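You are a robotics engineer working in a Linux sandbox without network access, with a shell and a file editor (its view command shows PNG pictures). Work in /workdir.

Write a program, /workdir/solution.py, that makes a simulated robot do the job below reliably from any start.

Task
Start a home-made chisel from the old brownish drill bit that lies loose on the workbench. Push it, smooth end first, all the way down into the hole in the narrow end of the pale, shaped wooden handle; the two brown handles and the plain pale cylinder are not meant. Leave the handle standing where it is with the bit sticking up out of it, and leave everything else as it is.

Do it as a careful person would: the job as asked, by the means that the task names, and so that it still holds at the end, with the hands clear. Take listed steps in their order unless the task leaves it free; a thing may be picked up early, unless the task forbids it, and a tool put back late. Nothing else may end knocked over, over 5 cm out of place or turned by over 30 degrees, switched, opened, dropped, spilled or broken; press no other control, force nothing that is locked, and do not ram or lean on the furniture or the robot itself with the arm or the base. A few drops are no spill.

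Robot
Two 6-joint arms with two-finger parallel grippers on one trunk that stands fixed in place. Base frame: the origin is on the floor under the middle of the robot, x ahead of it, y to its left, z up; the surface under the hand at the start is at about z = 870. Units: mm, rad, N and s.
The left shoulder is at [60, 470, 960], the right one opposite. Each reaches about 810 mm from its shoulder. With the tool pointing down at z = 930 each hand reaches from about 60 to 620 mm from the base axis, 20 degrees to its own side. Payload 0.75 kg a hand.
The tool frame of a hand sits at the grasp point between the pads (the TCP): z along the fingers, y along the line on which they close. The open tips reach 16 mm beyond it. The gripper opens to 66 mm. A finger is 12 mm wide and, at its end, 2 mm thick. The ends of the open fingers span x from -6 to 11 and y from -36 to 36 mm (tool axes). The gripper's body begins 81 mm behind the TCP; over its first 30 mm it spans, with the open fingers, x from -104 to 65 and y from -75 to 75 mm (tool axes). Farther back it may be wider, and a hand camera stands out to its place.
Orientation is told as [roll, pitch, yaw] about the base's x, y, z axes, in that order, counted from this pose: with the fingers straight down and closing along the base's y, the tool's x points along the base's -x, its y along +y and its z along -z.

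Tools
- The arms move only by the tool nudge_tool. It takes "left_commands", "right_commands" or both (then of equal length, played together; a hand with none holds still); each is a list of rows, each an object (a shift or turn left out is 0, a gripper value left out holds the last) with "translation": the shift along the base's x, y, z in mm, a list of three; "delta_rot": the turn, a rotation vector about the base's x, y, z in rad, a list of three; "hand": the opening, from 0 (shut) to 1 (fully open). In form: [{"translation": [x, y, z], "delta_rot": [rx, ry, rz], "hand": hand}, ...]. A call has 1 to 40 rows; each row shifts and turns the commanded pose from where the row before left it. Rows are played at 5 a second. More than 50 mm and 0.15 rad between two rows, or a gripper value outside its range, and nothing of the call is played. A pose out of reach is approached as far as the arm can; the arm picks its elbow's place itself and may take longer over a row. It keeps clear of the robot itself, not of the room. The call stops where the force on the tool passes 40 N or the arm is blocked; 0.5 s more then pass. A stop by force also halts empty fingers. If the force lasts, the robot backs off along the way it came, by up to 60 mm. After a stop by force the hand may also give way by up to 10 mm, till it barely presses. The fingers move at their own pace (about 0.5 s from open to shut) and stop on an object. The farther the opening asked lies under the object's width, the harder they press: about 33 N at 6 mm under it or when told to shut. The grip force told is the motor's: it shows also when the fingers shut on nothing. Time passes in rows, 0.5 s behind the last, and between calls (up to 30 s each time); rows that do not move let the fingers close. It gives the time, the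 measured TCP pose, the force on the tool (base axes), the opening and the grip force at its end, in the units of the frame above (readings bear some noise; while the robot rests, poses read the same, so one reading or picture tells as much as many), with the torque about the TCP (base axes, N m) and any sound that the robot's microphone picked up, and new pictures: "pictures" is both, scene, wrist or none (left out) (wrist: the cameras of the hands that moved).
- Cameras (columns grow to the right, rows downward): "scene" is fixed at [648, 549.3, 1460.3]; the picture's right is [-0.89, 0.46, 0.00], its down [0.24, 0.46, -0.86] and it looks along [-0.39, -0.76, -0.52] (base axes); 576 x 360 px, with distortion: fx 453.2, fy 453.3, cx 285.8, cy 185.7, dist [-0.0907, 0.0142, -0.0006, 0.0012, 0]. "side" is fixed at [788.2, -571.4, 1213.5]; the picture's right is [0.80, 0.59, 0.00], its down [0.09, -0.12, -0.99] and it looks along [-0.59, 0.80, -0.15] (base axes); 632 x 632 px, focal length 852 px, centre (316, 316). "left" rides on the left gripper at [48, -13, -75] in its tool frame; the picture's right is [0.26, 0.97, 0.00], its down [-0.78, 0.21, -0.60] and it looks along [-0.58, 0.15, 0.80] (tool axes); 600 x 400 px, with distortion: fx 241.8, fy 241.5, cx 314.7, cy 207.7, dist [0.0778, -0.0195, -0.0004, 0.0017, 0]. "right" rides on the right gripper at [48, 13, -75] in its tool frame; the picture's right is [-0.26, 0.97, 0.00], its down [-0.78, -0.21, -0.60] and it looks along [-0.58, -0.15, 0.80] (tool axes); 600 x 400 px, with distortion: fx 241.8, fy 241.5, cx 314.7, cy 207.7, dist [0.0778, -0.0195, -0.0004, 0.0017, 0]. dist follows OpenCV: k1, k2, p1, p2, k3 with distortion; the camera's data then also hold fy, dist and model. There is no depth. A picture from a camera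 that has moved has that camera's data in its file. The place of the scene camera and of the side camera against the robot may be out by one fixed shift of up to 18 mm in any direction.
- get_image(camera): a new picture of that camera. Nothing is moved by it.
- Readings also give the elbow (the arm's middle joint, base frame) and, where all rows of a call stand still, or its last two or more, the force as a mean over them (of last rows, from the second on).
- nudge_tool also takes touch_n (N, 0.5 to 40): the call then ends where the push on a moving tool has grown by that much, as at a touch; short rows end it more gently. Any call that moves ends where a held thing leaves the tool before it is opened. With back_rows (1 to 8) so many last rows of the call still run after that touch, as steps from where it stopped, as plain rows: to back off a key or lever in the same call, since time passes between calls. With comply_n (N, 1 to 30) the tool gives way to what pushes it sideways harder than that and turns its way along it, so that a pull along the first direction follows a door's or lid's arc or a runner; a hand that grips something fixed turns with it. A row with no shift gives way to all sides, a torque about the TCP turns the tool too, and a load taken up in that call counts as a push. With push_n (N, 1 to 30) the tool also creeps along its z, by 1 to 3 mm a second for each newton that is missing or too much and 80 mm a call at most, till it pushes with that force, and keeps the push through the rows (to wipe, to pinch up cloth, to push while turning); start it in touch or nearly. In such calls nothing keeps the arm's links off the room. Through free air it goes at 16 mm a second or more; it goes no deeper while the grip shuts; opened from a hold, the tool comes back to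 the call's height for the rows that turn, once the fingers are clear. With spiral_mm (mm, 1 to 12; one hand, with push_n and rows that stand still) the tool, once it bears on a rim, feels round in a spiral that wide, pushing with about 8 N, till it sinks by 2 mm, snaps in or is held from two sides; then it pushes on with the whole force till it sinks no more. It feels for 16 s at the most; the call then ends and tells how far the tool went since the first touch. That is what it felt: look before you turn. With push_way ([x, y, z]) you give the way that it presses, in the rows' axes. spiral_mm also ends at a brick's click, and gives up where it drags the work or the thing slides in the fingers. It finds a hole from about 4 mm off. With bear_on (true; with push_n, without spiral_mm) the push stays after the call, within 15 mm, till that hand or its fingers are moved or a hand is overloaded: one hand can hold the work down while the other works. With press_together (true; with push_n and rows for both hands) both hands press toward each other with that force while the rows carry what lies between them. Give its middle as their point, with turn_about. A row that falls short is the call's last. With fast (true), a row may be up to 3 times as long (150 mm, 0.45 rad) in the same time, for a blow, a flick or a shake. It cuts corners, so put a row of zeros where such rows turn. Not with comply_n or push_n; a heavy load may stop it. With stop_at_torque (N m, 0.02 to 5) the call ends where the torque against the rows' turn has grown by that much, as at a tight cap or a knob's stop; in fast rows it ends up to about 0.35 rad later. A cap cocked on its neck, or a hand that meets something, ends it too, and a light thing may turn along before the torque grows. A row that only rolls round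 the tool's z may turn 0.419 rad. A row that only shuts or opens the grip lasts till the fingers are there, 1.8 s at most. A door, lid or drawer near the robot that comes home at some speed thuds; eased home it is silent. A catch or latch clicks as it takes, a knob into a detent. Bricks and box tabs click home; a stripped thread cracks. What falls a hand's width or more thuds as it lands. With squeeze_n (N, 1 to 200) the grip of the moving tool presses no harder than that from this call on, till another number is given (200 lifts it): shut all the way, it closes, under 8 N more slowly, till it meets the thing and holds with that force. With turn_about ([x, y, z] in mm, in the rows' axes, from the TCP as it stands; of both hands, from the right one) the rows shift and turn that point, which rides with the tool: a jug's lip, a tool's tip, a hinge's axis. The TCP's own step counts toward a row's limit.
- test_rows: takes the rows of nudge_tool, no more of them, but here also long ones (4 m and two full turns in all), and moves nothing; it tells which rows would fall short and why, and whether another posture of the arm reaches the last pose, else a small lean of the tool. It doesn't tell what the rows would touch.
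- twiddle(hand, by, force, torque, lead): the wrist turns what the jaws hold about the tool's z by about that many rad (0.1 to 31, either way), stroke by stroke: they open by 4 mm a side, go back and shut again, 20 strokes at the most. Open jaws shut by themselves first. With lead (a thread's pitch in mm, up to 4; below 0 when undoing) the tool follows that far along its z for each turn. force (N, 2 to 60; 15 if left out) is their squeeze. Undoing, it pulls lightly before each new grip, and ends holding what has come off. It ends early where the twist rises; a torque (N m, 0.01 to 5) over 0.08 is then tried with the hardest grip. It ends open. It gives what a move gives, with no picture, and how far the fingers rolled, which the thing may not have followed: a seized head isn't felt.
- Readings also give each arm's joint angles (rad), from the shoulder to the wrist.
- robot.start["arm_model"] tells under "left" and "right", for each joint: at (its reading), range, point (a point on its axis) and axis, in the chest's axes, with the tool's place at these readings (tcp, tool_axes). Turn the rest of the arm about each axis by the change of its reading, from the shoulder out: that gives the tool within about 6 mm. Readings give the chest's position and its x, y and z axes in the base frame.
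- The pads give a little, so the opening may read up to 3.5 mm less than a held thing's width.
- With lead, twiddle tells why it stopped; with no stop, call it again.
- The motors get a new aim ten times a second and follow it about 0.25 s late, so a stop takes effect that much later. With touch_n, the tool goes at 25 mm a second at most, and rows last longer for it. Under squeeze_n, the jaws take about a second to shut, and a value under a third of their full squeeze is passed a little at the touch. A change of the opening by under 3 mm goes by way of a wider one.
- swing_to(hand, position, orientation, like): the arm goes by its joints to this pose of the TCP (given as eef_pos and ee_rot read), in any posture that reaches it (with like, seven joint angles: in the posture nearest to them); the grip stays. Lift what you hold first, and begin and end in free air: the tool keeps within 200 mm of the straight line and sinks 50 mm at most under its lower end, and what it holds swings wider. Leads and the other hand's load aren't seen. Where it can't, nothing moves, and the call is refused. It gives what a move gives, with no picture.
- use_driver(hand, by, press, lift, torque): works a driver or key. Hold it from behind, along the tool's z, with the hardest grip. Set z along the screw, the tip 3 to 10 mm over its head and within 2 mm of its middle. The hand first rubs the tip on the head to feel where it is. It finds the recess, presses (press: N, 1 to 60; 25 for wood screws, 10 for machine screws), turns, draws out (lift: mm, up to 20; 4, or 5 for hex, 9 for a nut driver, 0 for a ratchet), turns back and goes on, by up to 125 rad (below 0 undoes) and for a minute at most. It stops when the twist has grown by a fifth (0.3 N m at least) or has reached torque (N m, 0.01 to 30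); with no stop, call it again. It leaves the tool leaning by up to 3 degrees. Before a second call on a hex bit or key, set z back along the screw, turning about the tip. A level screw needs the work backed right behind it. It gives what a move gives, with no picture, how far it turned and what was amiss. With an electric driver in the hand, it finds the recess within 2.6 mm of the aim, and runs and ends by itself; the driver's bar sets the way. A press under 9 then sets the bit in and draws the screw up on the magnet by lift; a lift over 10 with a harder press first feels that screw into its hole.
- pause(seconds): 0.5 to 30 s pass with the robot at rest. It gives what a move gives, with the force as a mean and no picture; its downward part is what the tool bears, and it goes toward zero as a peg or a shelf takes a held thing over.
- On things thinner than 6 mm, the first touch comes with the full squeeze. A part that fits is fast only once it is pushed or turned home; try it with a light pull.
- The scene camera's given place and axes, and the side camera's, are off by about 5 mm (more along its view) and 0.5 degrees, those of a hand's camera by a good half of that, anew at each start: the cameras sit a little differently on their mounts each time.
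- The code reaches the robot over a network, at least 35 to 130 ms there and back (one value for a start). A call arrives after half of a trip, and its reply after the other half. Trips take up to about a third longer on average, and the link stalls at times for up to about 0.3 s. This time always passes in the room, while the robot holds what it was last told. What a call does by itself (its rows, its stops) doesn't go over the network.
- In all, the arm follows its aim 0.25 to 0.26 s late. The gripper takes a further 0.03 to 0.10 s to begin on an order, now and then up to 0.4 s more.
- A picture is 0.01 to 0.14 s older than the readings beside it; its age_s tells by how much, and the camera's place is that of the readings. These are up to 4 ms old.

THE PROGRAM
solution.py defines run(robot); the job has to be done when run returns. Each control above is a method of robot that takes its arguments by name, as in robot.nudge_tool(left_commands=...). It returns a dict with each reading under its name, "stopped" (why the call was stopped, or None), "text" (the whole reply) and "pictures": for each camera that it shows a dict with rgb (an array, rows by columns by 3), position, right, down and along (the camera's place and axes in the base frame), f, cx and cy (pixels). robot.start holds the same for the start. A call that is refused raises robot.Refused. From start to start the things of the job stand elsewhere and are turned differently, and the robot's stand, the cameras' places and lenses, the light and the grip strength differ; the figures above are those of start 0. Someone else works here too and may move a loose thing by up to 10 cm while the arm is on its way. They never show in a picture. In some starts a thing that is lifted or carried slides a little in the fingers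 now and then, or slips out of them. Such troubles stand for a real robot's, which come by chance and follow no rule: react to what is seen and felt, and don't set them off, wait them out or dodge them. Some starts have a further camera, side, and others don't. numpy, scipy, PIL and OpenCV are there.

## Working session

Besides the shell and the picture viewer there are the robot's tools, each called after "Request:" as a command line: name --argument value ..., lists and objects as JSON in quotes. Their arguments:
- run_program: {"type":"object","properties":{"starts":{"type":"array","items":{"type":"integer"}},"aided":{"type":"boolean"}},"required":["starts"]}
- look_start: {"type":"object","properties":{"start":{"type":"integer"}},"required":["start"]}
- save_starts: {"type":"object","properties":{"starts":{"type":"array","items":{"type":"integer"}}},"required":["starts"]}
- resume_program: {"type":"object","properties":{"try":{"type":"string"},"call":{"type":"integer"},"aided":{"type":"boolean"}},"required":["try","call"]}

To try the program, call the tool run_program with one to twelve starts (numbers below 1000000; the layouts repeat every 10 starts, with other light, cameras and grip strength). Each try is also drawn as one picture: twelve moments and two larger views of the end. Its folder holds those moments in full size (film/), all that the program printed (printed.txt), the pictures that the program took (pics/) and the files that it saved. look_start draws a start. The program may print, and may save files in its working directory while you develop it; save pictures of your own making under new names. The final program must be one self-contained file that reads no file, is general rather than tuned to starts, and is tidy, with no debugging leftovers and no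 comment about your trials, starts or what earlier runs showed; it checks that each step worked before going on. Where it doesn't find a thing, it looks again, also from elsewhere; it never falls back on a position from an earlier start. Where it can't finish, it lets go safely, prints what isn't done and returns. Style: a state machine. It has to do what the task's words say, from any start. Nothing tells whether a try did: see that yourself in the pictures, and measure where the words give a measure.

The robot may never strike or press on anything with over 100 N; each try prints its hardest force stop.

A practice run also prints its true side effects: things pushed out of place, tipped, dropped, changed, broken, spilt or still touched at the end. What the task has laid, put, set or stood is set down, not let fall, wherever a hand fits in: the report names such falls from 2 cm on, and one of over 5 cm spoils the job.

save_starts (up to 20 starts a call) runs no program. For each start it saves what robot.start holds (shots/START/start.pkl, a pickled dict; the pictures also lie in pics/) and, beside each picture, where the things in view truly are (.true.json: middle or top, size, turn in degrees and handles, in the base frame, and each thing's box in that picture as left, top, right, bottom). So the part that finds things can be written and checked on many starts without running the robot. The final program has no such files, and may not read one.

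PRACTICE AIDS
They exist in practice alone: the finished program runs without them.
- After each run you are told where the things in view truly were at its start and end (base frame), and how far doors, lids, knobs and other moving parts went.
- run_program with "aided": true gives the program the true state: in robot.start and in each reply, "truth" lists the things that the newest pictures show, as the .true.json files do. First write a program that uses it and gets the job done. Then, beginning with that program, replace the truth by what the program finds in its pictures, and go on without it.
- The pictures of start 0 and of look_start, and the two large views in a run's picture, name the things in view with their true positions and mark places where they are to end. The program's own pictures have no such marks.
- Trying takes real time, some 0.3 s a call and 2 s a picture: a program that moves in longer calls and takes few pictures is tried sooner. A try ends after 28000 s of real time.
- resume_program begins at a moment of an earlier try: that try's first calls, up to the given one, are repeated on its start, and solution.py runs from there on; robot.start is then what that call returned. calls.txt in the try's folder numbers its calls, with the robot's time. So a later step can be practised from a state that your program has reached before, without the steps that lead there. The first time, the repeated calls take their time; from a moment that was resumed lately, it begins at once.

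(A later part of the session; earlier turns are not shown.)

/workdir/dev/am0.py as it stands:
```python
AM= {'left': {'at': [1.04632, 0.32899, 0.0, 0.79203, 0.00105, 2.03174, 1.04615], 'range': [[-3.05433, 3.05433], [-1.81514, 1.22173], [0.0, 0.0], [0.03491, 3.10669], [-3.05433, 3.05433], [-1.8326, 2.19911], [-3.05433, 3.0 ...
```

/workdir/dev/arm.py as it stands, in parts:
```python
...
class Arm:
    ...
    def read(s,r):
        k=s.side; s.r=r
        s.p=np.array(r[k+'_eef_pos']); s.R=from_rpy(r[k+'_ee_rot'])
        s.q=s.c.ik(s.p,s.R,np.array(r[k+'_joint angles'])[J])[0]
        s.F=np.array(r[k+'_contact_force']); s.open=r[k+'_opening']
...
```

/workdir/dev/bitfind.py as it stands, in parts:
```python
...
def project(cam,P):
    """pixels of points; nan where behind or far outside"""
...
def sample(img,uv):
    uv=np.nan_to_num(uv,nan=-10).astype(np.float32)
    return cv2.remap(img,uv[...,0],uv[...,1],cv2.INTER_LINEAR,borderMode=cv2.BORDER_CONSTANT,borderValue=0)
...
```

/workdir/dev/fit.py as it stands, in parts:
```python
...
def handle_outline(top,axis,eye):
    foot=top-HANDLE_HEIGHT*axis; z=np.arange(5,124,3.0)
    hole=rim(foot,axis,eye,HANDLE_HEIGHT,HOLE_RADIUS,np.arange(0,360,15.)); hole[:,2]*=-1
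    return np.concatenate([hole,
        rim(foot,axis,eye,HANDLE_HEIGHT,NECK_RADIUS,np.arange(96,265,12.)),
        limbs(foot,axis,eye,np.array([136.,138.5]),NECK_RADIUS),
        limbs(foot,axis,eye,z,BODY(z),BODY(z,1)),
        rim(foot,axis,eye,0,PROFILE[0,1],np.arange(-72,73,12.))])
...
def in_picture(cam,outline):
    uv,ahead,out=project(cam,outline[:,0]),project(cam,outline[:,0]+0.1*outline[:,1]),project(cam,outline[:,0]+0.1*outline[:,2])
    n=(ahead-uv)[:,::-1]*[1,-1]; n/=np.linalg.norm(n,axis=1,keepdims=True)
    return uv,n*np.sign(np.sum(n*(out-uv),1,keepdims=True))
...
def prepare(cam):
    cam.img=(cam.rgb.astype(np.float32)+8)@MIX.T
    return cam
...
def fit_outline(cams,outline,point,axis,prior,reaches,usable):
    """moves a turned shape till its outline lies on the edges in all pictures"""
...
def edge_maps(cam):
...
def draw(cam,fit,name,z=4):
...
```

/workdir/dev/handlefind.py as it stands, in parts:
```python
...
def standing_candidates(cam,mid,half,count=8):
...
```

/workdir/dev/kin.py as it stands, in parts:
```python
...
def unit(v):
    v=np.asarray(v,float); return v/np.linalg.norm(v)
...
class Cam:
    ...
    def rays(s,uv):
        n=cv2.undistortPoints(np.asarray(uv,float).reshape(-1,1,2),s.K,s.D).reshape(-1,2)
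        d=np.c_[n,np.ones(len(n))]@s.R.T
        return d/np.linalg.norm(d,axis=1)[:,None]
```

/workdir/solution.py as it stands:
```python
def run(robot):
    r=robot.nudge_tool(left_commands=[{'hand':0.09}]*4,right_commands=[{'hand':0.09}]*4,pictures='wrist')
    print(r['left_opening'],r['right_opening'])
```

View /workdir/view/a.png

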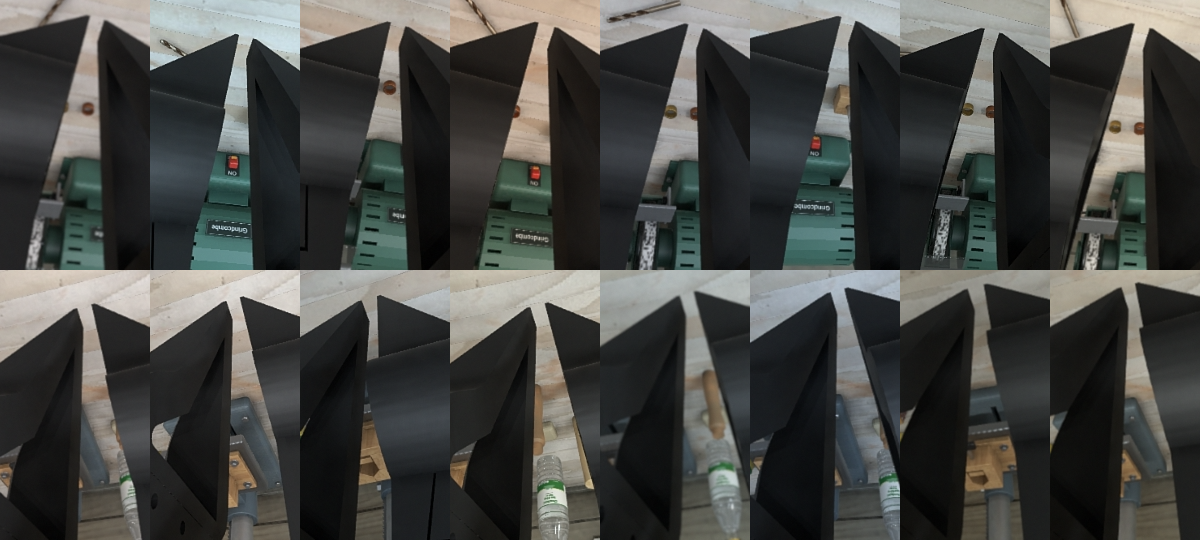

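```bash
cd /workdir/dev; python3 - <<'EOF'
from kin import *
log=pickle.load(open('../runs/006_start0/log.pkl','rb'))
for i,(n,k,r,_) in enumerate(log[:22]): print(i,n,r.get('time'),r.get('left_eef_pos'),r.get('left_opening'))
EOF
head -14 ../runs/006_start0/calls.txt
cat > e9.py <<'EOF'
def run(robot):
    if 'arm_model' not in robot.start: robot.start['arm_model']=AM
    L=Arm(robot,'left')
    def show(t,r): L.read(r); print(t,r['time'],L.p,L.F,L.open,r['stopped'],[ (k,r[k]) for k in r if not k.startswith(('left_','right_','chest','text','time','stopped','pictures','truth'))])
    show('start',robot.start)
    for n in (2,5):
        show('push',robot.nudge_tool(left_commands=[{'hand':0.38}]*10,push_n=n,push_way=[0,0,-1]))
        show('still',robot.nudge_tool(left_commands=[{'hand':0.38}]*2))
        for i in range(4): show('up',robot.nudge_tool(left_commands=[{'translation':[0,0,10]}]))
    r=robot.nudge_tool(left_commands=[{'hand':0.38}]*14+[{'hand':0}]*5,push_n=3,push_way=[0,0,-1]); show('pinch',r); print(r['text'][:600])
    show('up',robot.nudge_tool(left_commands=[{'translation':[0,0,10]}]*6))
    print([t for t in robot.get_image(camera='left')['truth'] if 'old' in t['name']])
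EOF
cat kin.py rec.py am0.py arm.py e9.py > ../solution.py
```

```text
0 start 0.0 [270.9, 105.3, 1155.5] 65.9
1 nudge_tool 2.8 [271.1, 105.4, 1155.8] 65.9
2 nudge_tool 5.2 [351.3, 82.3, 1020.3] 65.9
3 get_image None None None
4 nudge_tool 8.6 [357.3, 83.7, 924.0] 40.0
5 nudge_tool 10.3 [354.9, 83.2, 913.7] 40.0
6 nudge_tool 11.9 [357.0, 80.5, 914.4] 40.0
7 get_image None None None
8 nudge_tool 14.1 [351.8, 80.0, 898.6] 25.1
9 nudge_tool 15.7 [353.0, 78.3, 896.2] 25.1
10 nudge_tool 17.4 [353.1, 76.4, 914.8] 25.1
11 nudge_tool 19.0 [353.1, 76.8, 900.4] 25.1
12 nudge_tool 20.5 [354.6, 78.6, 896.4] 25.1
13 nudge_tool 21.3 [354.8, 78.3, 893.9] 25.1
14 nudge_tool 22.1 [355.1, 78.7, 890.4] 25.1
15 nudge_tool 23.0 [355.3, 78.3, 887.7] 25.1
16 nudge_tool 23.9 [354.9, 78.4, 885.7] 25.1
17 nudge_tool 24.7 [355.0, 78.4, 885.6] 25.0
18 nudge_tool 25.7 [353.9, 78.0, 886.1] 25.1
19 nudge_tool 27.6 [353.8, 77.3, 887.2] 6.5
20 nudge_tool 30.2 [353.5, 74.9, 949.4] 5.7
21 get_image None None None
1 2.8 s nudge_tool
2 5.2 s nudge_tool
3 5.4 s get_image
4 8.6 s nudge_tool
5 10.3 s nudge_tool
6 11.9 s nudge_tool
7 12.1 s get_image
8 14.1 s nudge_tool
9 15.7 s nudge_tool
10 17.4 s nudge_tool
11 19.0 s nudge_tool
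12 20.5 s nudge_tool
13 21.3 s nudge_tool
14 22.1 s nudge_tool
```

Request:
resume_program --try "006_start0" --call 11 --aided true

```text
start 0: the program ran to its end; ended at 40 s after 15 calls; force stops 0; side effects: none; picture: runs/012_start0/film.png
truly, at the start (base frame, mm): old drill bit middle [371.0, 70.0, 874.0], turned -27.0 degrees; ash chisel handle bore top [555.0, -50.0, 970.0], turned -90.0 degrees; cherry chisel handle middle [560.0, -130.0, 940.0], turned -90.0 degrees; walnut chisel handle middle [560.0, 30.0, 940.0], turned -90.0 degrees; ash chisel handle middle [555.0, -50.0, 940.0], turned -90.0 degrees; brass ferrule middle [545.0, 120.0, 877.0], turned -90.0 degrees; copper ferrule middle [540.0, 170.0, 877.0], turned -90.0 degrees; right eye shield middle [670.0, 115.0, 1099.0], turned to -0.0 degrees (shut 0.0, open 70.0); boring jig thumbscrew middle [581.0, -310.0, 1004.0], turned to 0.0 degrees (shut 0.0, open 900.0); thick drill bit middle [565.0, 288.0, 939.0], turned 124.0 degrees; medium drill bit middle [565.0, 330.0, 936.0], turned 93.0 degrees; boring jig shoe middle [637.0, -310.0, 1004.0], slid to 0.0 (shut 0.0, open 5.0)
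truly, at the end (base frame, mm): old drill bit middle [371.0, 70.0, 874.0], turned -27.0 degrees; ash chisel handle bore top [555.0, -50.0, 970.0], turned -90.0 degrees; brass ferrule middle [545.0, 120.0, 877.0], turned -90.0 degrees; walnut chisel handle middle [560.0, 30.0, 940.0], turned -90.0 degrees; copper ferrule middle [540.0, 170.0, 877.0], turned -90.0 degrees; ash chisel handle middle [555.0, -50.0, 940.0], turned -90.0 degrees; cherry chisel handle middle [560.0, -130.0, 940.0], turned -90.0 degrees; thick drill bit middle [565.0, 288.0, 939.0], turned 124.0 degrees; boring jig thumbscrew middle [581.0, -310.0, 1004.0], turned to 0.0 degrees (shut 0.0, open 900.0); drill bit block middle [565.0, 330.0, 888.0], turned -90.0 degrees; spare handle blank middle [670.0, -50.0, 940.0], turned -90.0 degrees; boring jig shoe middle [637.0, -310.0, 1004.0], slid to 0.0 (shut 0.0, open 5.0); drill press chuck middle [660.0, -310.0, 1293.0], turned to 0.0 degrees (shut 0.0, open 360.0); right eye shield middle [670.0, 115.0, 1099.0], turned to -0.0 degrees (shut 0.0, open 70.0); foam wax pad middle [680.0, -135.0, 883.0]; sanding block middle [560.0, -510.0, 885.0], turned 0.0 degrees
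truly, parts that move: right eye shield turns from 0 (shut) to 70 (open) degrees: -0 at the start, -0 to -0 on the way, -0 at the end; boring jig thumbscrew turns from 0 (shut) to 900 (open) degrees: 0 at the start, 0 to 0 on the way, 0 at the end; boring jig shoe slides from 0 (shut) to 5 (open) mm: 0 at the start, 0 to 0 on the way, 0 at the end; drill press chuck turns from 0 (shut) to 360 (open) degrees: 0 at the start, 0 to 0 on the way, 0 at the end; drill press quill slides from 0 (shut) to 86 (open) mm: -0 at the start, -0 to -0 on the way, -0 at the end; grinder switch turns from -15 (shut) to 15 (open) degrees: -15 at the start, -15 to -15 on the way, -15 at the end
 21.6 [354.2  74.3 895.7] [ 4.6 -4.7  5.8] 24.9 None [("left joints allow a turn about the tool's z of", [3.491, -2.443])]
still 22.6 [354.1  74.5 895.3] [ 3.6 -4.5  5.4] 24.9 None [("left joints allow a turn about the tool's z of", [3.491, -2.443])]
up 23.5 [352.4  76.9 895.1] [-3.   5.8 -3.6] 24.9 None [("left joints allow a turn about the tool's z of", [3.491, -2.443])]
up 24.3 [351.7  77.4 899.7] [-5.5  8.8 -6.5] 24.9 None [("left joints allow a turn about the tool's z of", [3.491, -2.443])]
up 25.1 [351.8  77.6 905.7] [-3.7  5.5 -7.9] 24.9 None [("left joints allow a turn about the tool's z of", [3.491, -2.443])]
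up 26.0 [352.1  76.9 913.1] [-2.4  2.8 -8.8] 24.9 None [("left joints allow a turn about the tool's z of", [3.491, -2.443])]
push 28.6 [353.7  74.7 899.8] [ 6.9 -9.4  5.2] 24.9 None [("left joints allow a turn about the tool's z of", [3.491, -2.443])]
still 29.6 [353.6  74.8 899.6] [ 4.8 -5.9  3.8] 24.9 None [("left joints allow a turn about the tool's z of", [3.491, -2.443])]
up 30.5 [351.7  77.5 899.9] [-5.9  8.  -7.1] 24.9 None [("left joints allow a turn about the tool's z of", [3.491, -2.443])]
up 31.3 [351.1  78.  905.1] [-3.2  5.  -8.9] 24.9 None [("left joints allow a turn about the tool's z of", [3.491, -2.443])]
up 32.1 [351.2  77.7 911.7] [-1.9  2.2 -9.6] 24.9 None [("left joints allow a turn about the tool's z of", [3.491, -2.443])]
up 33.0 [351.6  77.3 919.9] [-2.   0.8 -9.7] 24.9 None [("left joints allow a turn about the tool's z of", [3.491, -2.443])]
pinch 37.6 [353.3  74.2 900.1] [ 3.8 -5.   6.3] 0.0 None [("left joints allow a turn about the tool's z of", [3.491, -2.443])]
time: 37.6
left_eef_pos: [353.3, 74.2, 900.1]
left_ee_rot: [-0.014, -0.018, -0.466]
left_contact_force: [3.8, -5.0, 6.3]
left_mean force: [7.49, -10.66, 2.16]
left_ft_torque: [0.32, 0.27, 0.01]
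left_opening: 0.0
left_finger_force: 25.5
left_joint angles: [0.93, 0.525, 0.0, 1.349, 0.005, 1.244, 0.463]
left_elbow: [181.0, 309.6, 1189.3]
right_eef_pos: [328.8, -332.7, 1159.7]
right_ee_rot: [0.019, -0.014, 0.0]
right_contact_force: [5.0, 2.1, 2.0]
right_mean force: [4.4, 2.37, 1.95]
right_ft_torque: [-0.07, 0.1, -0.01]
right_opening: 65.8
right_finger_force: 0.1
right_joint angles: [0.466, -0.155,
up 39.4 [352.1  76.3 935.6] [-0.8  0.8 -9.7] 0.0 None [("left joints allow a turn about the tool's z of", [3.491, -2.443])]
[{'name': 'old drill bit', 'centre': [371.0, 70.0, 874.0], 'size': [114.0, 8.0, 8.0], 'yaw': -27.0, 'tilt': 0, 'foot_top_z': [870.0, 878.0]}]
```

```bash
cd /workdir/dev; cat > fh.py <<'EOF'
def wooden(cam,shape,inner,outer):
    return inner[:,2]>0.12*inner[:,0]
def fit_handle(cam,top,axis,spread,reaches):
    top,axis,cov,(fit,)=fit_outline([cam],handle_outline,top,axis,[spread]*3+[0.002*spread]*2,reaches,wooden)
    uv,n,off,good=fit
    on=(good>0.4)&(np.abs(off)<1.0)
    ring=rim(top,axis,cam.c,0,1.0,np.arange(0,360,30.))[:,2]
    hole,face=(sample(cam.img,project(cam,top+r*ring)[None])[0].mean(0) for r in (2.0,7.3))
    return dict(top=top,axis=axis,hole=hole[0]/max(face[0],1),rim=on[:24].mean(),outline=on[24:].mean(),face=face,fit=fit,cov=cov)
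EOF
cat > th2.py <<'EOF'
from kin import *
for f in ('bitfind','handlefind','fit','fh'): exec(open(f+'.py').read())
import time,glob,collections
st=collections.defaultdict(list); miss=[]; ims=[]
for s in range(20):
    d=pickle.load(open(f'../shots/{s}/start.pkl','rb'))
    th={t['name']:t for f in glob.glob(f'../shots/{s}/pics/*.true.json') for t in json.load(open(f))['things']}
    a=np.array(th['ash chisel handle']['centre'][:2])
    T={'ash':a,'cherry':a+[5,-80],'walnut':a+[5,80],'blank':a+[115,0]}
    for k,p in d['pictures'].items():
        cam=prepare(Cam(p)); t0=time.time(); got=set()
        for xy,sc,col in standing_candidates(cam,(530,0),240):
            n=min(T,key=lambda n:np.linalg.norm(T[n]-xy)); e=xy-T[n]
            if np.linalg.norm(e)>45 or n in got: n='other'; e=xy-a
            got.add(n)
            h=fit_handle(cam,np.r_[xy,1010],UP,25,[6,5,4,3,2,2])
            st[n,k].append([s,*e,*(h['top']-np.r_[T.get(n,a),1010]),sc,*col,h['hole'],h['rim'],h['outline'],*np.degrees(h['axis'][:2])])
            if n=='ash' and k in('left','right'): ims.append(draw(cam,h['fit'],None,2))
print(time.time()-t0)
for key in sorted(st):
    A=np.array(st[key]); print(key,len(A),'\n mean',A[:,1:].mean(0),'\n sd  ',A[:,1:].std(0))
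for k in ('scene','left','right'): print(k); print(np.array(st['ash',k])[:,[0,1,2,3,4,5,6,10,11,12,13,14]])
pickle.dump(dict(st),open('/tmp/st.pkl','wb'))
EOF
python3 th2.py 2>&1 | grep -v Warn
```

```text
1.1392180919647217
('ash', 'left') 7 
 mean [17.43 -5.86 11.83 -5.62  4.57  0.72 -0.25  0.08  0.2   0.6   0.68  0.56 -0.16 -1.37] 
 sd   [14.68 10.87 10.37 11.4   4.23  0.1   0.09  0.01  0.02  0.11  0.31  0.23  0.66  1.68]
('ash', 'right') 14 
 mean [ 1.43 -1.29  0.46  1.13 -3.33  0.71 -0.37  0.1   0.22  0.6   0.83  0.77  0.54  1.15] 
 sd   [20.64 16.62 16.12 16.46  6.49  0.1   0.18  0.03  0.02  0.19  0.25  0.16  1.22  1.6 ]
('ash', 'scene') 20 
 mean [ 0.9  -4.1   0.57 -1.05  3.11  0.77 -0.54  0.12  0.24  0.63  0.82  0.82  0.4  -0.26] 
 sd   [ 8.31 15.85  7.61 13.3   5.76  0.11  0.26  0.04  0.03  0.37  0.22  0.17  1.06  0.84]
('ash', 'side') 19 
 mean [ 0.26  5.37  0.59  5.68  2.93  0.7  -0.77  0.15  0.24  0.82  0.6   0.56 -0.25 -0.18] 
 sd   [ 8.84 19.87  5.63 16.89  4.48  0.11  0.31  0.04  0.06  0.37  0.3   0.29  1.06  0.98]
('blank', 'left') 14 
 mean [13.   -6.79 -5.9   0.27 12.75  0.81 -0.25  0.08  0.22  1.15  0.3   0.58  1.75  0.35] 
 sd   [19.26 15.25 14.8  17.51  7.46  0.11  0.05  0.    0.01  0.07  0.14  0.12  0.97  1.07]
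('blank', 'right') 13 
 mean [  0.62  -7.62 -17.73 -10.85  11.6    0.69  -0.31   0.09   0.22   1.1    0.24   0.47   1.22   0.31] 
 sd   [22.73 15.32 22.86 15.21  6.1   0.08  0.06  0.01  0.01  0.13  0.18  0.1   0.59  1.88]
('blank', 'scene') 18 
 mean [ 0.33 -2.11 -4.28  3.25 15.03  0.86 -0.42  0.1   0.24  1.03  0.13  0.67  0.58 -1.39] 
 sd   [ 7.79 12.84  9.13 12.33 10.54  0.03  0.14  0.02  0.02  0.06  0.16  0.09  1.68  2.02]
('blank', 'side') 4 
 mean [14.25  1.    7.08 11.62  8.98  0.72 -0.35  0.09  0.22  1.01  0.08  0.48  0.44 -0.36] 
 sd   [18.54 19.85 13.29 18.63  6.57  0.21  0.06  0.01  0.02  0.01  0.08  0.05  1.07  2.18]
('cherry', 'right') 16 
 mean [ 3.69 -0.88  2.06  0.55 -1.12  0.75 -0.61  0.18  0.22  1.    0.28  0.89  1.71  1.03] 
 sd   [16.84 18.02 11.21 17.99  4.78  0.1   0.1   0.02  0.01  0.14  0.3   0.11  1.71  1.45]
('cherry', 'scene') 18 
 mean [-0.5   0.06 -1.38 -1.3  -0.15  0.78 -0.84  0.19  0.25  1.01  0.11  0.85  0.07 -0.27] 
 sd   [ 7.92 13.43  7.26 12.34  3.86  0.05  0.19  0.03  0.02  0.04  0.19  0.13  0.65  0.84]
('cherry', 'side') 14 
 mean [ 4.64 13.64  2.64 11.45  2.61  0.62 -0.77  0.18  0.24  1.05  0.17  0.67  0.09  0.08] 
 sd   [11.04 16.93  5.74 16.21  5.02  0.17  0.21  0.05  0.02  0.13  0.21  0.22  0.9   1.44]
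('other', 'left') 75 
 mean [77.36 15.04 72.1  16.91  1.59  0.49 -0.57  0.14  0.18  1.03  0.25  0.45  0.4   0.21] 
 sd   [85.72 59.51 83.04 60.49  9.04  0.11  0.31  0.06  0.04  0.18  0.27  0.1   0.84  1.27]
('other', 'right') 80 
 mean [ 77.62 -27.59  69.   -27.8    4.91   0.55  -0.48   0.12   0.2    1.01   0.23   0.48   0.6    0.22] 
 sd   [66.92 57.75 65.2  55.68  9.07  0.12  0.22  0.05  0.02  0.16  0.24  0.15  0.94  2.18]
('other', 'scene') 82 
 mean [ 45.2  -17.74  45.13 -16.91  -0.32   0.48  -0.56   0.13   0.18   0.97   0.25   0.45  -0.     0.09] 
 sd   [53.29 86.55 53.01 87.26  5.66  0.09  0.25  0.04  0.05  0.15  0.22  0.14  1.49  0.81]
('other', 'side') 100 
 mean [ 8.55 32.52  7.37 31.73 -0.45  0.52 -0.86  0.17  0.21  1.    0.23  0.41  0.15  0.  ] 
 sd   [ 52.53 120.39  50.99 118.82   6.2    0.14   0.32   0.05   0.05   0.23   0.24   0.18   1.45   0.79]
('walnut', 'left') 16 
 mean [18.94 -9.69 12.17 -7.84  1.48  0.86 -0.88  0.21  0.14  0.72  0.55  0.94  2.51  0.11] 
 sd   [16.02 12.56 11.29 11.14  4.52  0.02  0.04  0.01  0.    0.27  0.18  0.07  1.4   1.56]
('walnut', 'right') 9 
 mean [ 14.44 -10.67  15.45  -6.46  -4.41   0.73  -1.     0.18   0.15   0.69   0.48   0.68   0.19   1.53] 
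 sd   [16.32 15.04 13.88 16.75  8.68  0.14  0.28  0.04  0.03  0.18  0.35  0.22  1.68  1.62]
('walnut', 'scene') 20 
 mean [ 1.9  -4.6   1.18 -4.15 -1.91  0.82 -1.04  0.2   0.16  0.56  0.71  0.91  0.53 -0.39] 
 sd   [ 8.73 10.83  8.08 11.94  5.74  0.09  0.2   0.02  0.04  0.32  0.23  0.13  1.16  1.13]
('walnut', 'side') 20 
 mean [ 0.25 -6.25 -1.17 -5.41  2.65  0.74 -1.04  0.2   0.19  0.87  0.52  0.68 -0.1  -0.12] 
 sd   [12.37 20.12  9.56 15.28  5.03  0.13  0.25  0.04  0.06  0.42  0.3   0.21  0.82  1.33]
scene
[[  0.    -4.   -25.    -3.19 -23.32  -4.13   0.68   1.23   0.54   0.49   0.87  -0.12]
 [  1.    -7.    -4.    -8.4    2.66   5.99   0.85   0.48   0.79   0.94   0.63  -0.29]
 [  2.    16.   -13.     7.28  -4.68   7.17   0.85   0.6    1.     0.97   0.13  -0.92]
 [  3.     5.   -16.     4.27  -6.57   3.1    0.81   0.36   1.     0.86  -0.47   0.18]
 [  4.    14.    24.    11.53  18.6   -2.79   0.55   1.01   0.42   0.57   0.88   0.44]
 [  5.     5.    -1.     3.47   6.3    1.6    0.85   0.59   0.83   0.95   0.34  -0.53]
 [  6.    -3.    17.    -2.25  17.67  -3.96   0.85   0.34   1.     0.83   0.34   1.16]
 [  7.    -9.    32.    -4.54  21.3    6.89   0.73   0.2    1.     0.73   0.01   1.  ]
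 [  8.    -4.    -4.    -6.07  -4.96  -1.74   0.85   0.22   1.     0.91  -0.47  -0.67]
 [  9.    -4.    -9.     1.6    8.3   14.57   0.64   1.37   0.75   0.69   0.29  -2.42]
 [ 10.   -13.   -10.   -14.73  -1.78   5.3    0.86   0.61   1.     0.99   0.13  -0.45]
 [ 11.     8.    17.     4.29  10.95   4.73   0.84   0.31   1.     0.96   0.24   0.46]
 [ 12.    13.     8.    10.8    6.54  -0.15   0.86   1.07   0.62   0.84   1.01  -0.32]
 [ 13.     2.   -10.    -2.89   3.22   8.05   0.85   0.52   1.     1.    -0.1   -0.54]
 [ 14.    -1.   -27.     3.64 -28.9   -8.78   0.57   0.91   0.62   0.65  -0.91   0.8 ]
 [ 15.    -1.   -16.    -2.28 -16.79  -1.81   0.84   0.26   1.     0.94  -0.76  -0.44]
 [ 16.    -3.    -4.    -2.13  -0.94   0.46   0.57   1.1    0.54   0.58   3.81  -0.  ]
 [ 17.    15.   -25.    19.44 -18.7   10.01   0.72   1.01   0.33   0.51   2.39  -1.8 ]
 [ 18.    -4.    -7.    -2.71  -3.18  10.1    0.85   0.26   1.     0.94  -0.26  -0.19]
 [ 19.    -7.    -9.    -5.82  -6.69   7.52   0.86   0.23   0.88   0.99  -0.21  -0.63]]
left
[[  0.    20.     5.    13.92   0.97   2.22   0.69   0.55   0.33   0.4   -0.31  -1.77]
 [  4.    26.   -18.    16.75 -12.31   9.3    0.8    0.53   0.83   0.78   0.85   1.2 ]
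 [  6.    -3.   -19.     5.21 -20.55  -3.88   0.74   0.48   0.92   0.54  -0.63  -0.45]
 [  7.    24.     2.    13.1    6.09   9.33   0.73   0.55   1.     0.94   0.03  -0.69]
 [ 11.    32.     5.    22.73   5.64   4.76   0.85   0.74   0.96   0.62  -0.19  -1.92]
 [ 17.    30.     2.    21.05   2.75   6.24   0.73   0.8    0.62   0.48   0.45  -1.19]
 [ 19.    -7.   -18.    -9.97 -21.9    4.03   0.51   0.52   0.12   0.19  -1.35  -4.74]]
right
[[  0.    20.   -10.    16.59  -8.84  -1.93   0.74   0.43   1.     0.95  -0.06   2.42]
 [  1.   -28.    26.   -27.66  27.84   1.63   0.37   0.98   0.5    0.42  -0.44  -1.07]
 [  4.    11.    36.    20.27  43.38  -9.52   0.83   1.07   0.38   0.91   2.79   4.43]
 [  5.    20.    11.     6.64   7.15   8.15   0.75   0.48   0.75   0.9   -0.34  -0.26]
 [  6.   -12.   -10.   -16.95  -9.75  -2.95   0.69   0.67   0.67   0.52   0.22   0.06]
 [  7.   -24.    -1.   -17.66   1.54 -10.45   0.72   0.61   1.     0.84   1.72   0.32]
 [  8.    14.   -13.    13.68 -11.25  -4.86   0.74   0.61   1.     0.74   0.23   1.06]
 [ 10.    17.   -16.    13.63 -10.98  -3.3    0.74   0.5    1.     0.88   0.22   2.64]
 [ 13.    32.   -28.    19.61 -21.11   3.34   0.74   0.52   1.     0.82  -1.39   4.14]
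 [ 15.    14.     8.     9.04   6.34   1.06   0.78   0.54   1.     0.85  -0.1   -0.34]
 [ 16.    -6.   -13.    -9.19  -7.94  -0.35   0.63   0.51   0.33   0.48  -0.03   0.19]
 [ 17.   -24.    -4.   -11.48  -1.63 -16.37   0.74   0.52   1.     0.87   1.39   0.63]
 [ 18.    17.   -10.     9.79  -7.49   1.02   0.75   0.48   1.     0.75   0.19   0.89]
 [ 19.   -31.     6.   -19.88   8.54 -12.12   0.76   0.44   1.     0.84   3.15   0.95]]
```

```bash
cd /workdir/dev; cat > fh.py <<'EOF'
def wooden(cam,shape,inner,outer):
    return inner[:,2]>0.12*inner[:,0]
def shifted_mean(maps,which,uv,span):
    """mean of the maps at the given pixels, for every shift of them up to span"""
    total=np.zeros((2*span+1,2*span+1),np.float32); h,w=maps.shape[1:]
    for k,(u,v) in zip(which,np.round(np.nan_to_num(uv,nan=-999)).astype(int)):
        u0,u1,v0,v1=max(u-span,0),min(u+span+1,w),max(v-span,0),min(v+span+1,h)
        if u0<u1 and v0<v1: total[v0-v+span:v1-v+span,u0-u+span:u1-u+span]+=maps[k,v0:v1,u0:u1]
    return total/len(uv)
def outline_score(cam,shape,span):
    if not hasattr(cam,'maps'): cam.maps=edge_maps(cam)
    uv,n=in_picture(cam,shape)
    which=np.round(np.nan_to_num(np.arctan2(n[:,1],n[:,0]))*8/np.pi).astype(int)%8
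    return shifted_mean(cam.maps,which,uv,span)
def snap(cam,score,point,axis,span,depths,tilts):
    """the pose near the given one whose picture scores best"""
    ray=point-cam.c; best=(-9,point,axis)
    for k in depths:
        for t in tilts:
            p=cam.c+k*ray; a=rot(unit(ray)*t)@axis; s=score(p,a)
            v,u=np.unravel_index(s.argmax(),s.shape)
            if s[v,u]>best[0]:
                d=cam.rays(project(cam,p)+[u-span,v-span])[0]
                best=(s[v,u],cam.c+d*np.linalg.norm(p-cam.c),rot(np.cross(unit(ray),d))@a)
    return best
def fit_handle(cam,top,axis,spread):
    span=int(np.clip(spread*cam.K[0,0]/np.linalg.norm(top-cam.c)*0.6,3,16))
    g=np.log(cam.img[...,0]); pit=np.clip(cv2.GaussianBlur(g,(0,0),4)-cv2.GaussianBlur(g,(0,0),1.2),0,0.25)[None]
    def score(p,a):
        shape=handle_outline(p,a,cam.c)
        return outline_score(cam,shape[24:],span)+0.4*outline_score(cam,shape[:43],span)+0.6*shifted_mean(pit,[0],project(cam,p[None]),span)
    k=spread/25
    _,top,axis=snap(cam,score,top,axis,span,1+k*np.linspace(-0.1,0.1,5),k*np.linspace(-0.1,0.1,5))
    top,axis,cov,(fit,)=fit_outline([cam],handle_outline,top,axis,[spread]*3+[0.003*spread]*2,[3,3,2,2,2],wooden)
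    uv,n,off,good=fit
    on=(good>0.4)&(np.abs(off)<1.0)
    ring=rim(top,axis,cam.c,0,1.0,np.arange(0,360,30.))[:,2]
    hole,face=(sample(cam.img,project(cam,top+r*ring)[None])[0].mean(0) for r in (2.0,7.3))
    return dict(top=top,axis=axis,hole=hole[0]/max(face[0],1),rim=on[:24].mean(),outline=on[24:].mean(),face=face,fit=fit,cov=cov)
EOF
sed -i 's/UP,25,\[6,5,4,3,2,2\])/UP,25)/' th2.py
python3 - <<'EOF'
s=open('th2.py').read()
s=s[:s.index("for key in sorted")]+'''
for k in ('scene','left','right','side'):
    A=np.array(st['ash',k]); ok=(A[:,10]<0.75)&(A[:,11]>0.7)&(A[:,12]>0.62); print(k,len(A),ok.sum(),A[ok,0]); print(A[~ok][:,[0,1,2,3,4,5,6,10,11,12]]); print('  col',A[ok,7:10].min(0),A[ok,7:10].max(0))
    for n in ('walnut','cherry','blank','other'):
        if not st[n,k]: continue
        A=np.array(st[n,k]); ok=(A[:,10]<0.75)&(A[:,11]>0.7)&(A[:,12]>0.62)
        if ok.any(): print('  false',n,ok.sum(),'col',A[ok,7:10].min(0),A[ok,7:10].max(0), A[ok,3:5].round().tolist() if n=='other' else '')
'''
open('th2.py','w').write(s)
EOF
python3 th2.py 2>&1 | grep -v Warn
```

```text
2.4665677547454834
scene 20 14 [ 1.  2.  6.  7.  8.  9. 10. 11. 12. 13. 14. 15. 18. 19.]
[[  0.    -4.   -25.   -18.45 -51.66 -24.99   0.68   0.28   1.     0.55]
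 [  3.     5.   -16.    -1.75 -54.92 -70.27   0.81   0.32   1.     0.59]
 [  4.    14.    24.    18.22 -26.79 -58.04   0.55   0.73   0.42   0.5 ]
 [  5.     5.    -1.   -19.1   78.52  77.65   0.85   0.76   0.38   0.71]
 [ 16.    -3.    -4.   -12.1   14.82  -3.8    0.57   0.76   0.54   0.67]
 [ 17.    15.   -25.    19.71   9.36  24.53   0.72   0.9    0.75   0.58]]
  col [-1.03  0.08  0.2 ] [-0.25  0.15  0.31]
  false walnut 11 col [-1.31  0.18  0.14] [-0.92  0.21  0.16] 
  false other 1 col [-0.18  0.08  0.13] [-0.18  0.08  0.13] [[4.0, -3.0]]
left 7 3 [ 4.  7. 11.]
[[  0.    20.     5.    46.86 -20.19 -25.31   0.69   0.98   0.     0.25]
 [  6.    -3.   -19.    27.14 -28.13 -16.88   0.74   0.49   0.92   0.59]
 [ 17.    30.     2.    66.08 -21.22 -28.37   0.73   0.54   0.17   0.04]
 [ 19.    -7.   -18.    21.   -36.24 -22.33   0.51   0.52   0.25   0.43]]
  col [-0.24  0.08  0.22] [-0.15  0.09  0.23]
  false walnut 2 col [-0.91  0.2   0.14] [-0.82  0.21  0.15] 
right 14 11 [ 0.  4.  5.  7.  8. 10. 13. 15. 17. 18. 19.]
[[  1.   -28.    26.    -8.13  30.95   1.09   0.37   0.96   0.42   0.61]
 [  6.   -12.   -10.    -3.96  -5.36 -11.87   0.69   0.65   0.79   0.56]
 [ 16.    -6.   -13.    13.19   2.64 -25.47   0.63   0.56   0.21   0.28]]
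  col [-0.96  0.09  0.14] [-0.24  0.2   0.24]
  false walnut 4 col [-0.99  0.09  0.15] [-0.29  0.22  0.22] 
  false cherry 1 col [-0.31  0.09  0.22] [-0.31  0.09  0.22] 
  false other 3 col [-0.97  0.09  0.15] [-0.25  0.21  0.23] [[42.0, 57.0], [27.0, -26.0], [13.0, -36.0]]
side 19 12 [ 3.  4.  6.  8.  9. 10. 11. 14. 16. 17. 18. 19.]
[[   0.    -19.     29.     -5.69    5.12    6.21    0.63    0.13    0.67    0.72]
 [   1.     -4.      5.      1.04   30.04   -6.04    0.6     0.22    1.      0.55]
 [   5.    -10.     32.     -4.04   14.52   10.19    0.63    0.12    0.54    0.74]
 [   7.      3.     11.      3.6    68.9    10.75    0.69    1.11    0.62    0.88]
 [  12.    -17.    -34.    -24.82 -122.42  -32.98    0.65    0.6     0.33    0.5 ]
 [  13.      5.     -7.     -7.46   44.05  -20.12    0.41    0.8     0.33    0.53]
 [  15.     -1.     23.     -5.73   11.24   -0.07    0.65    0.16    1.      0.61]]
  col [-1.2   0.08  0.14] [-0.14  0.2   0.3 ]
  false walnut 10 col [-1.17  0.13  0.11] [-0.62  0.21  0.26] 
  false cherry 1 col [-0.38  0.08  0.21] [-0.38  0.08  0.21] 
  false other 9 col [-1.12  0.08  0.11] [-0.14  0.21  0.3 ] [[-5.0, -0.0], [0.0, 80.0], [-4.0, 0.0], [5.0, 71.0], [-3.0, 11.0], [3.0, 49.0], [-3.0, 18.0], [0.0, -10.0], [11.0, 65.0]]
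```

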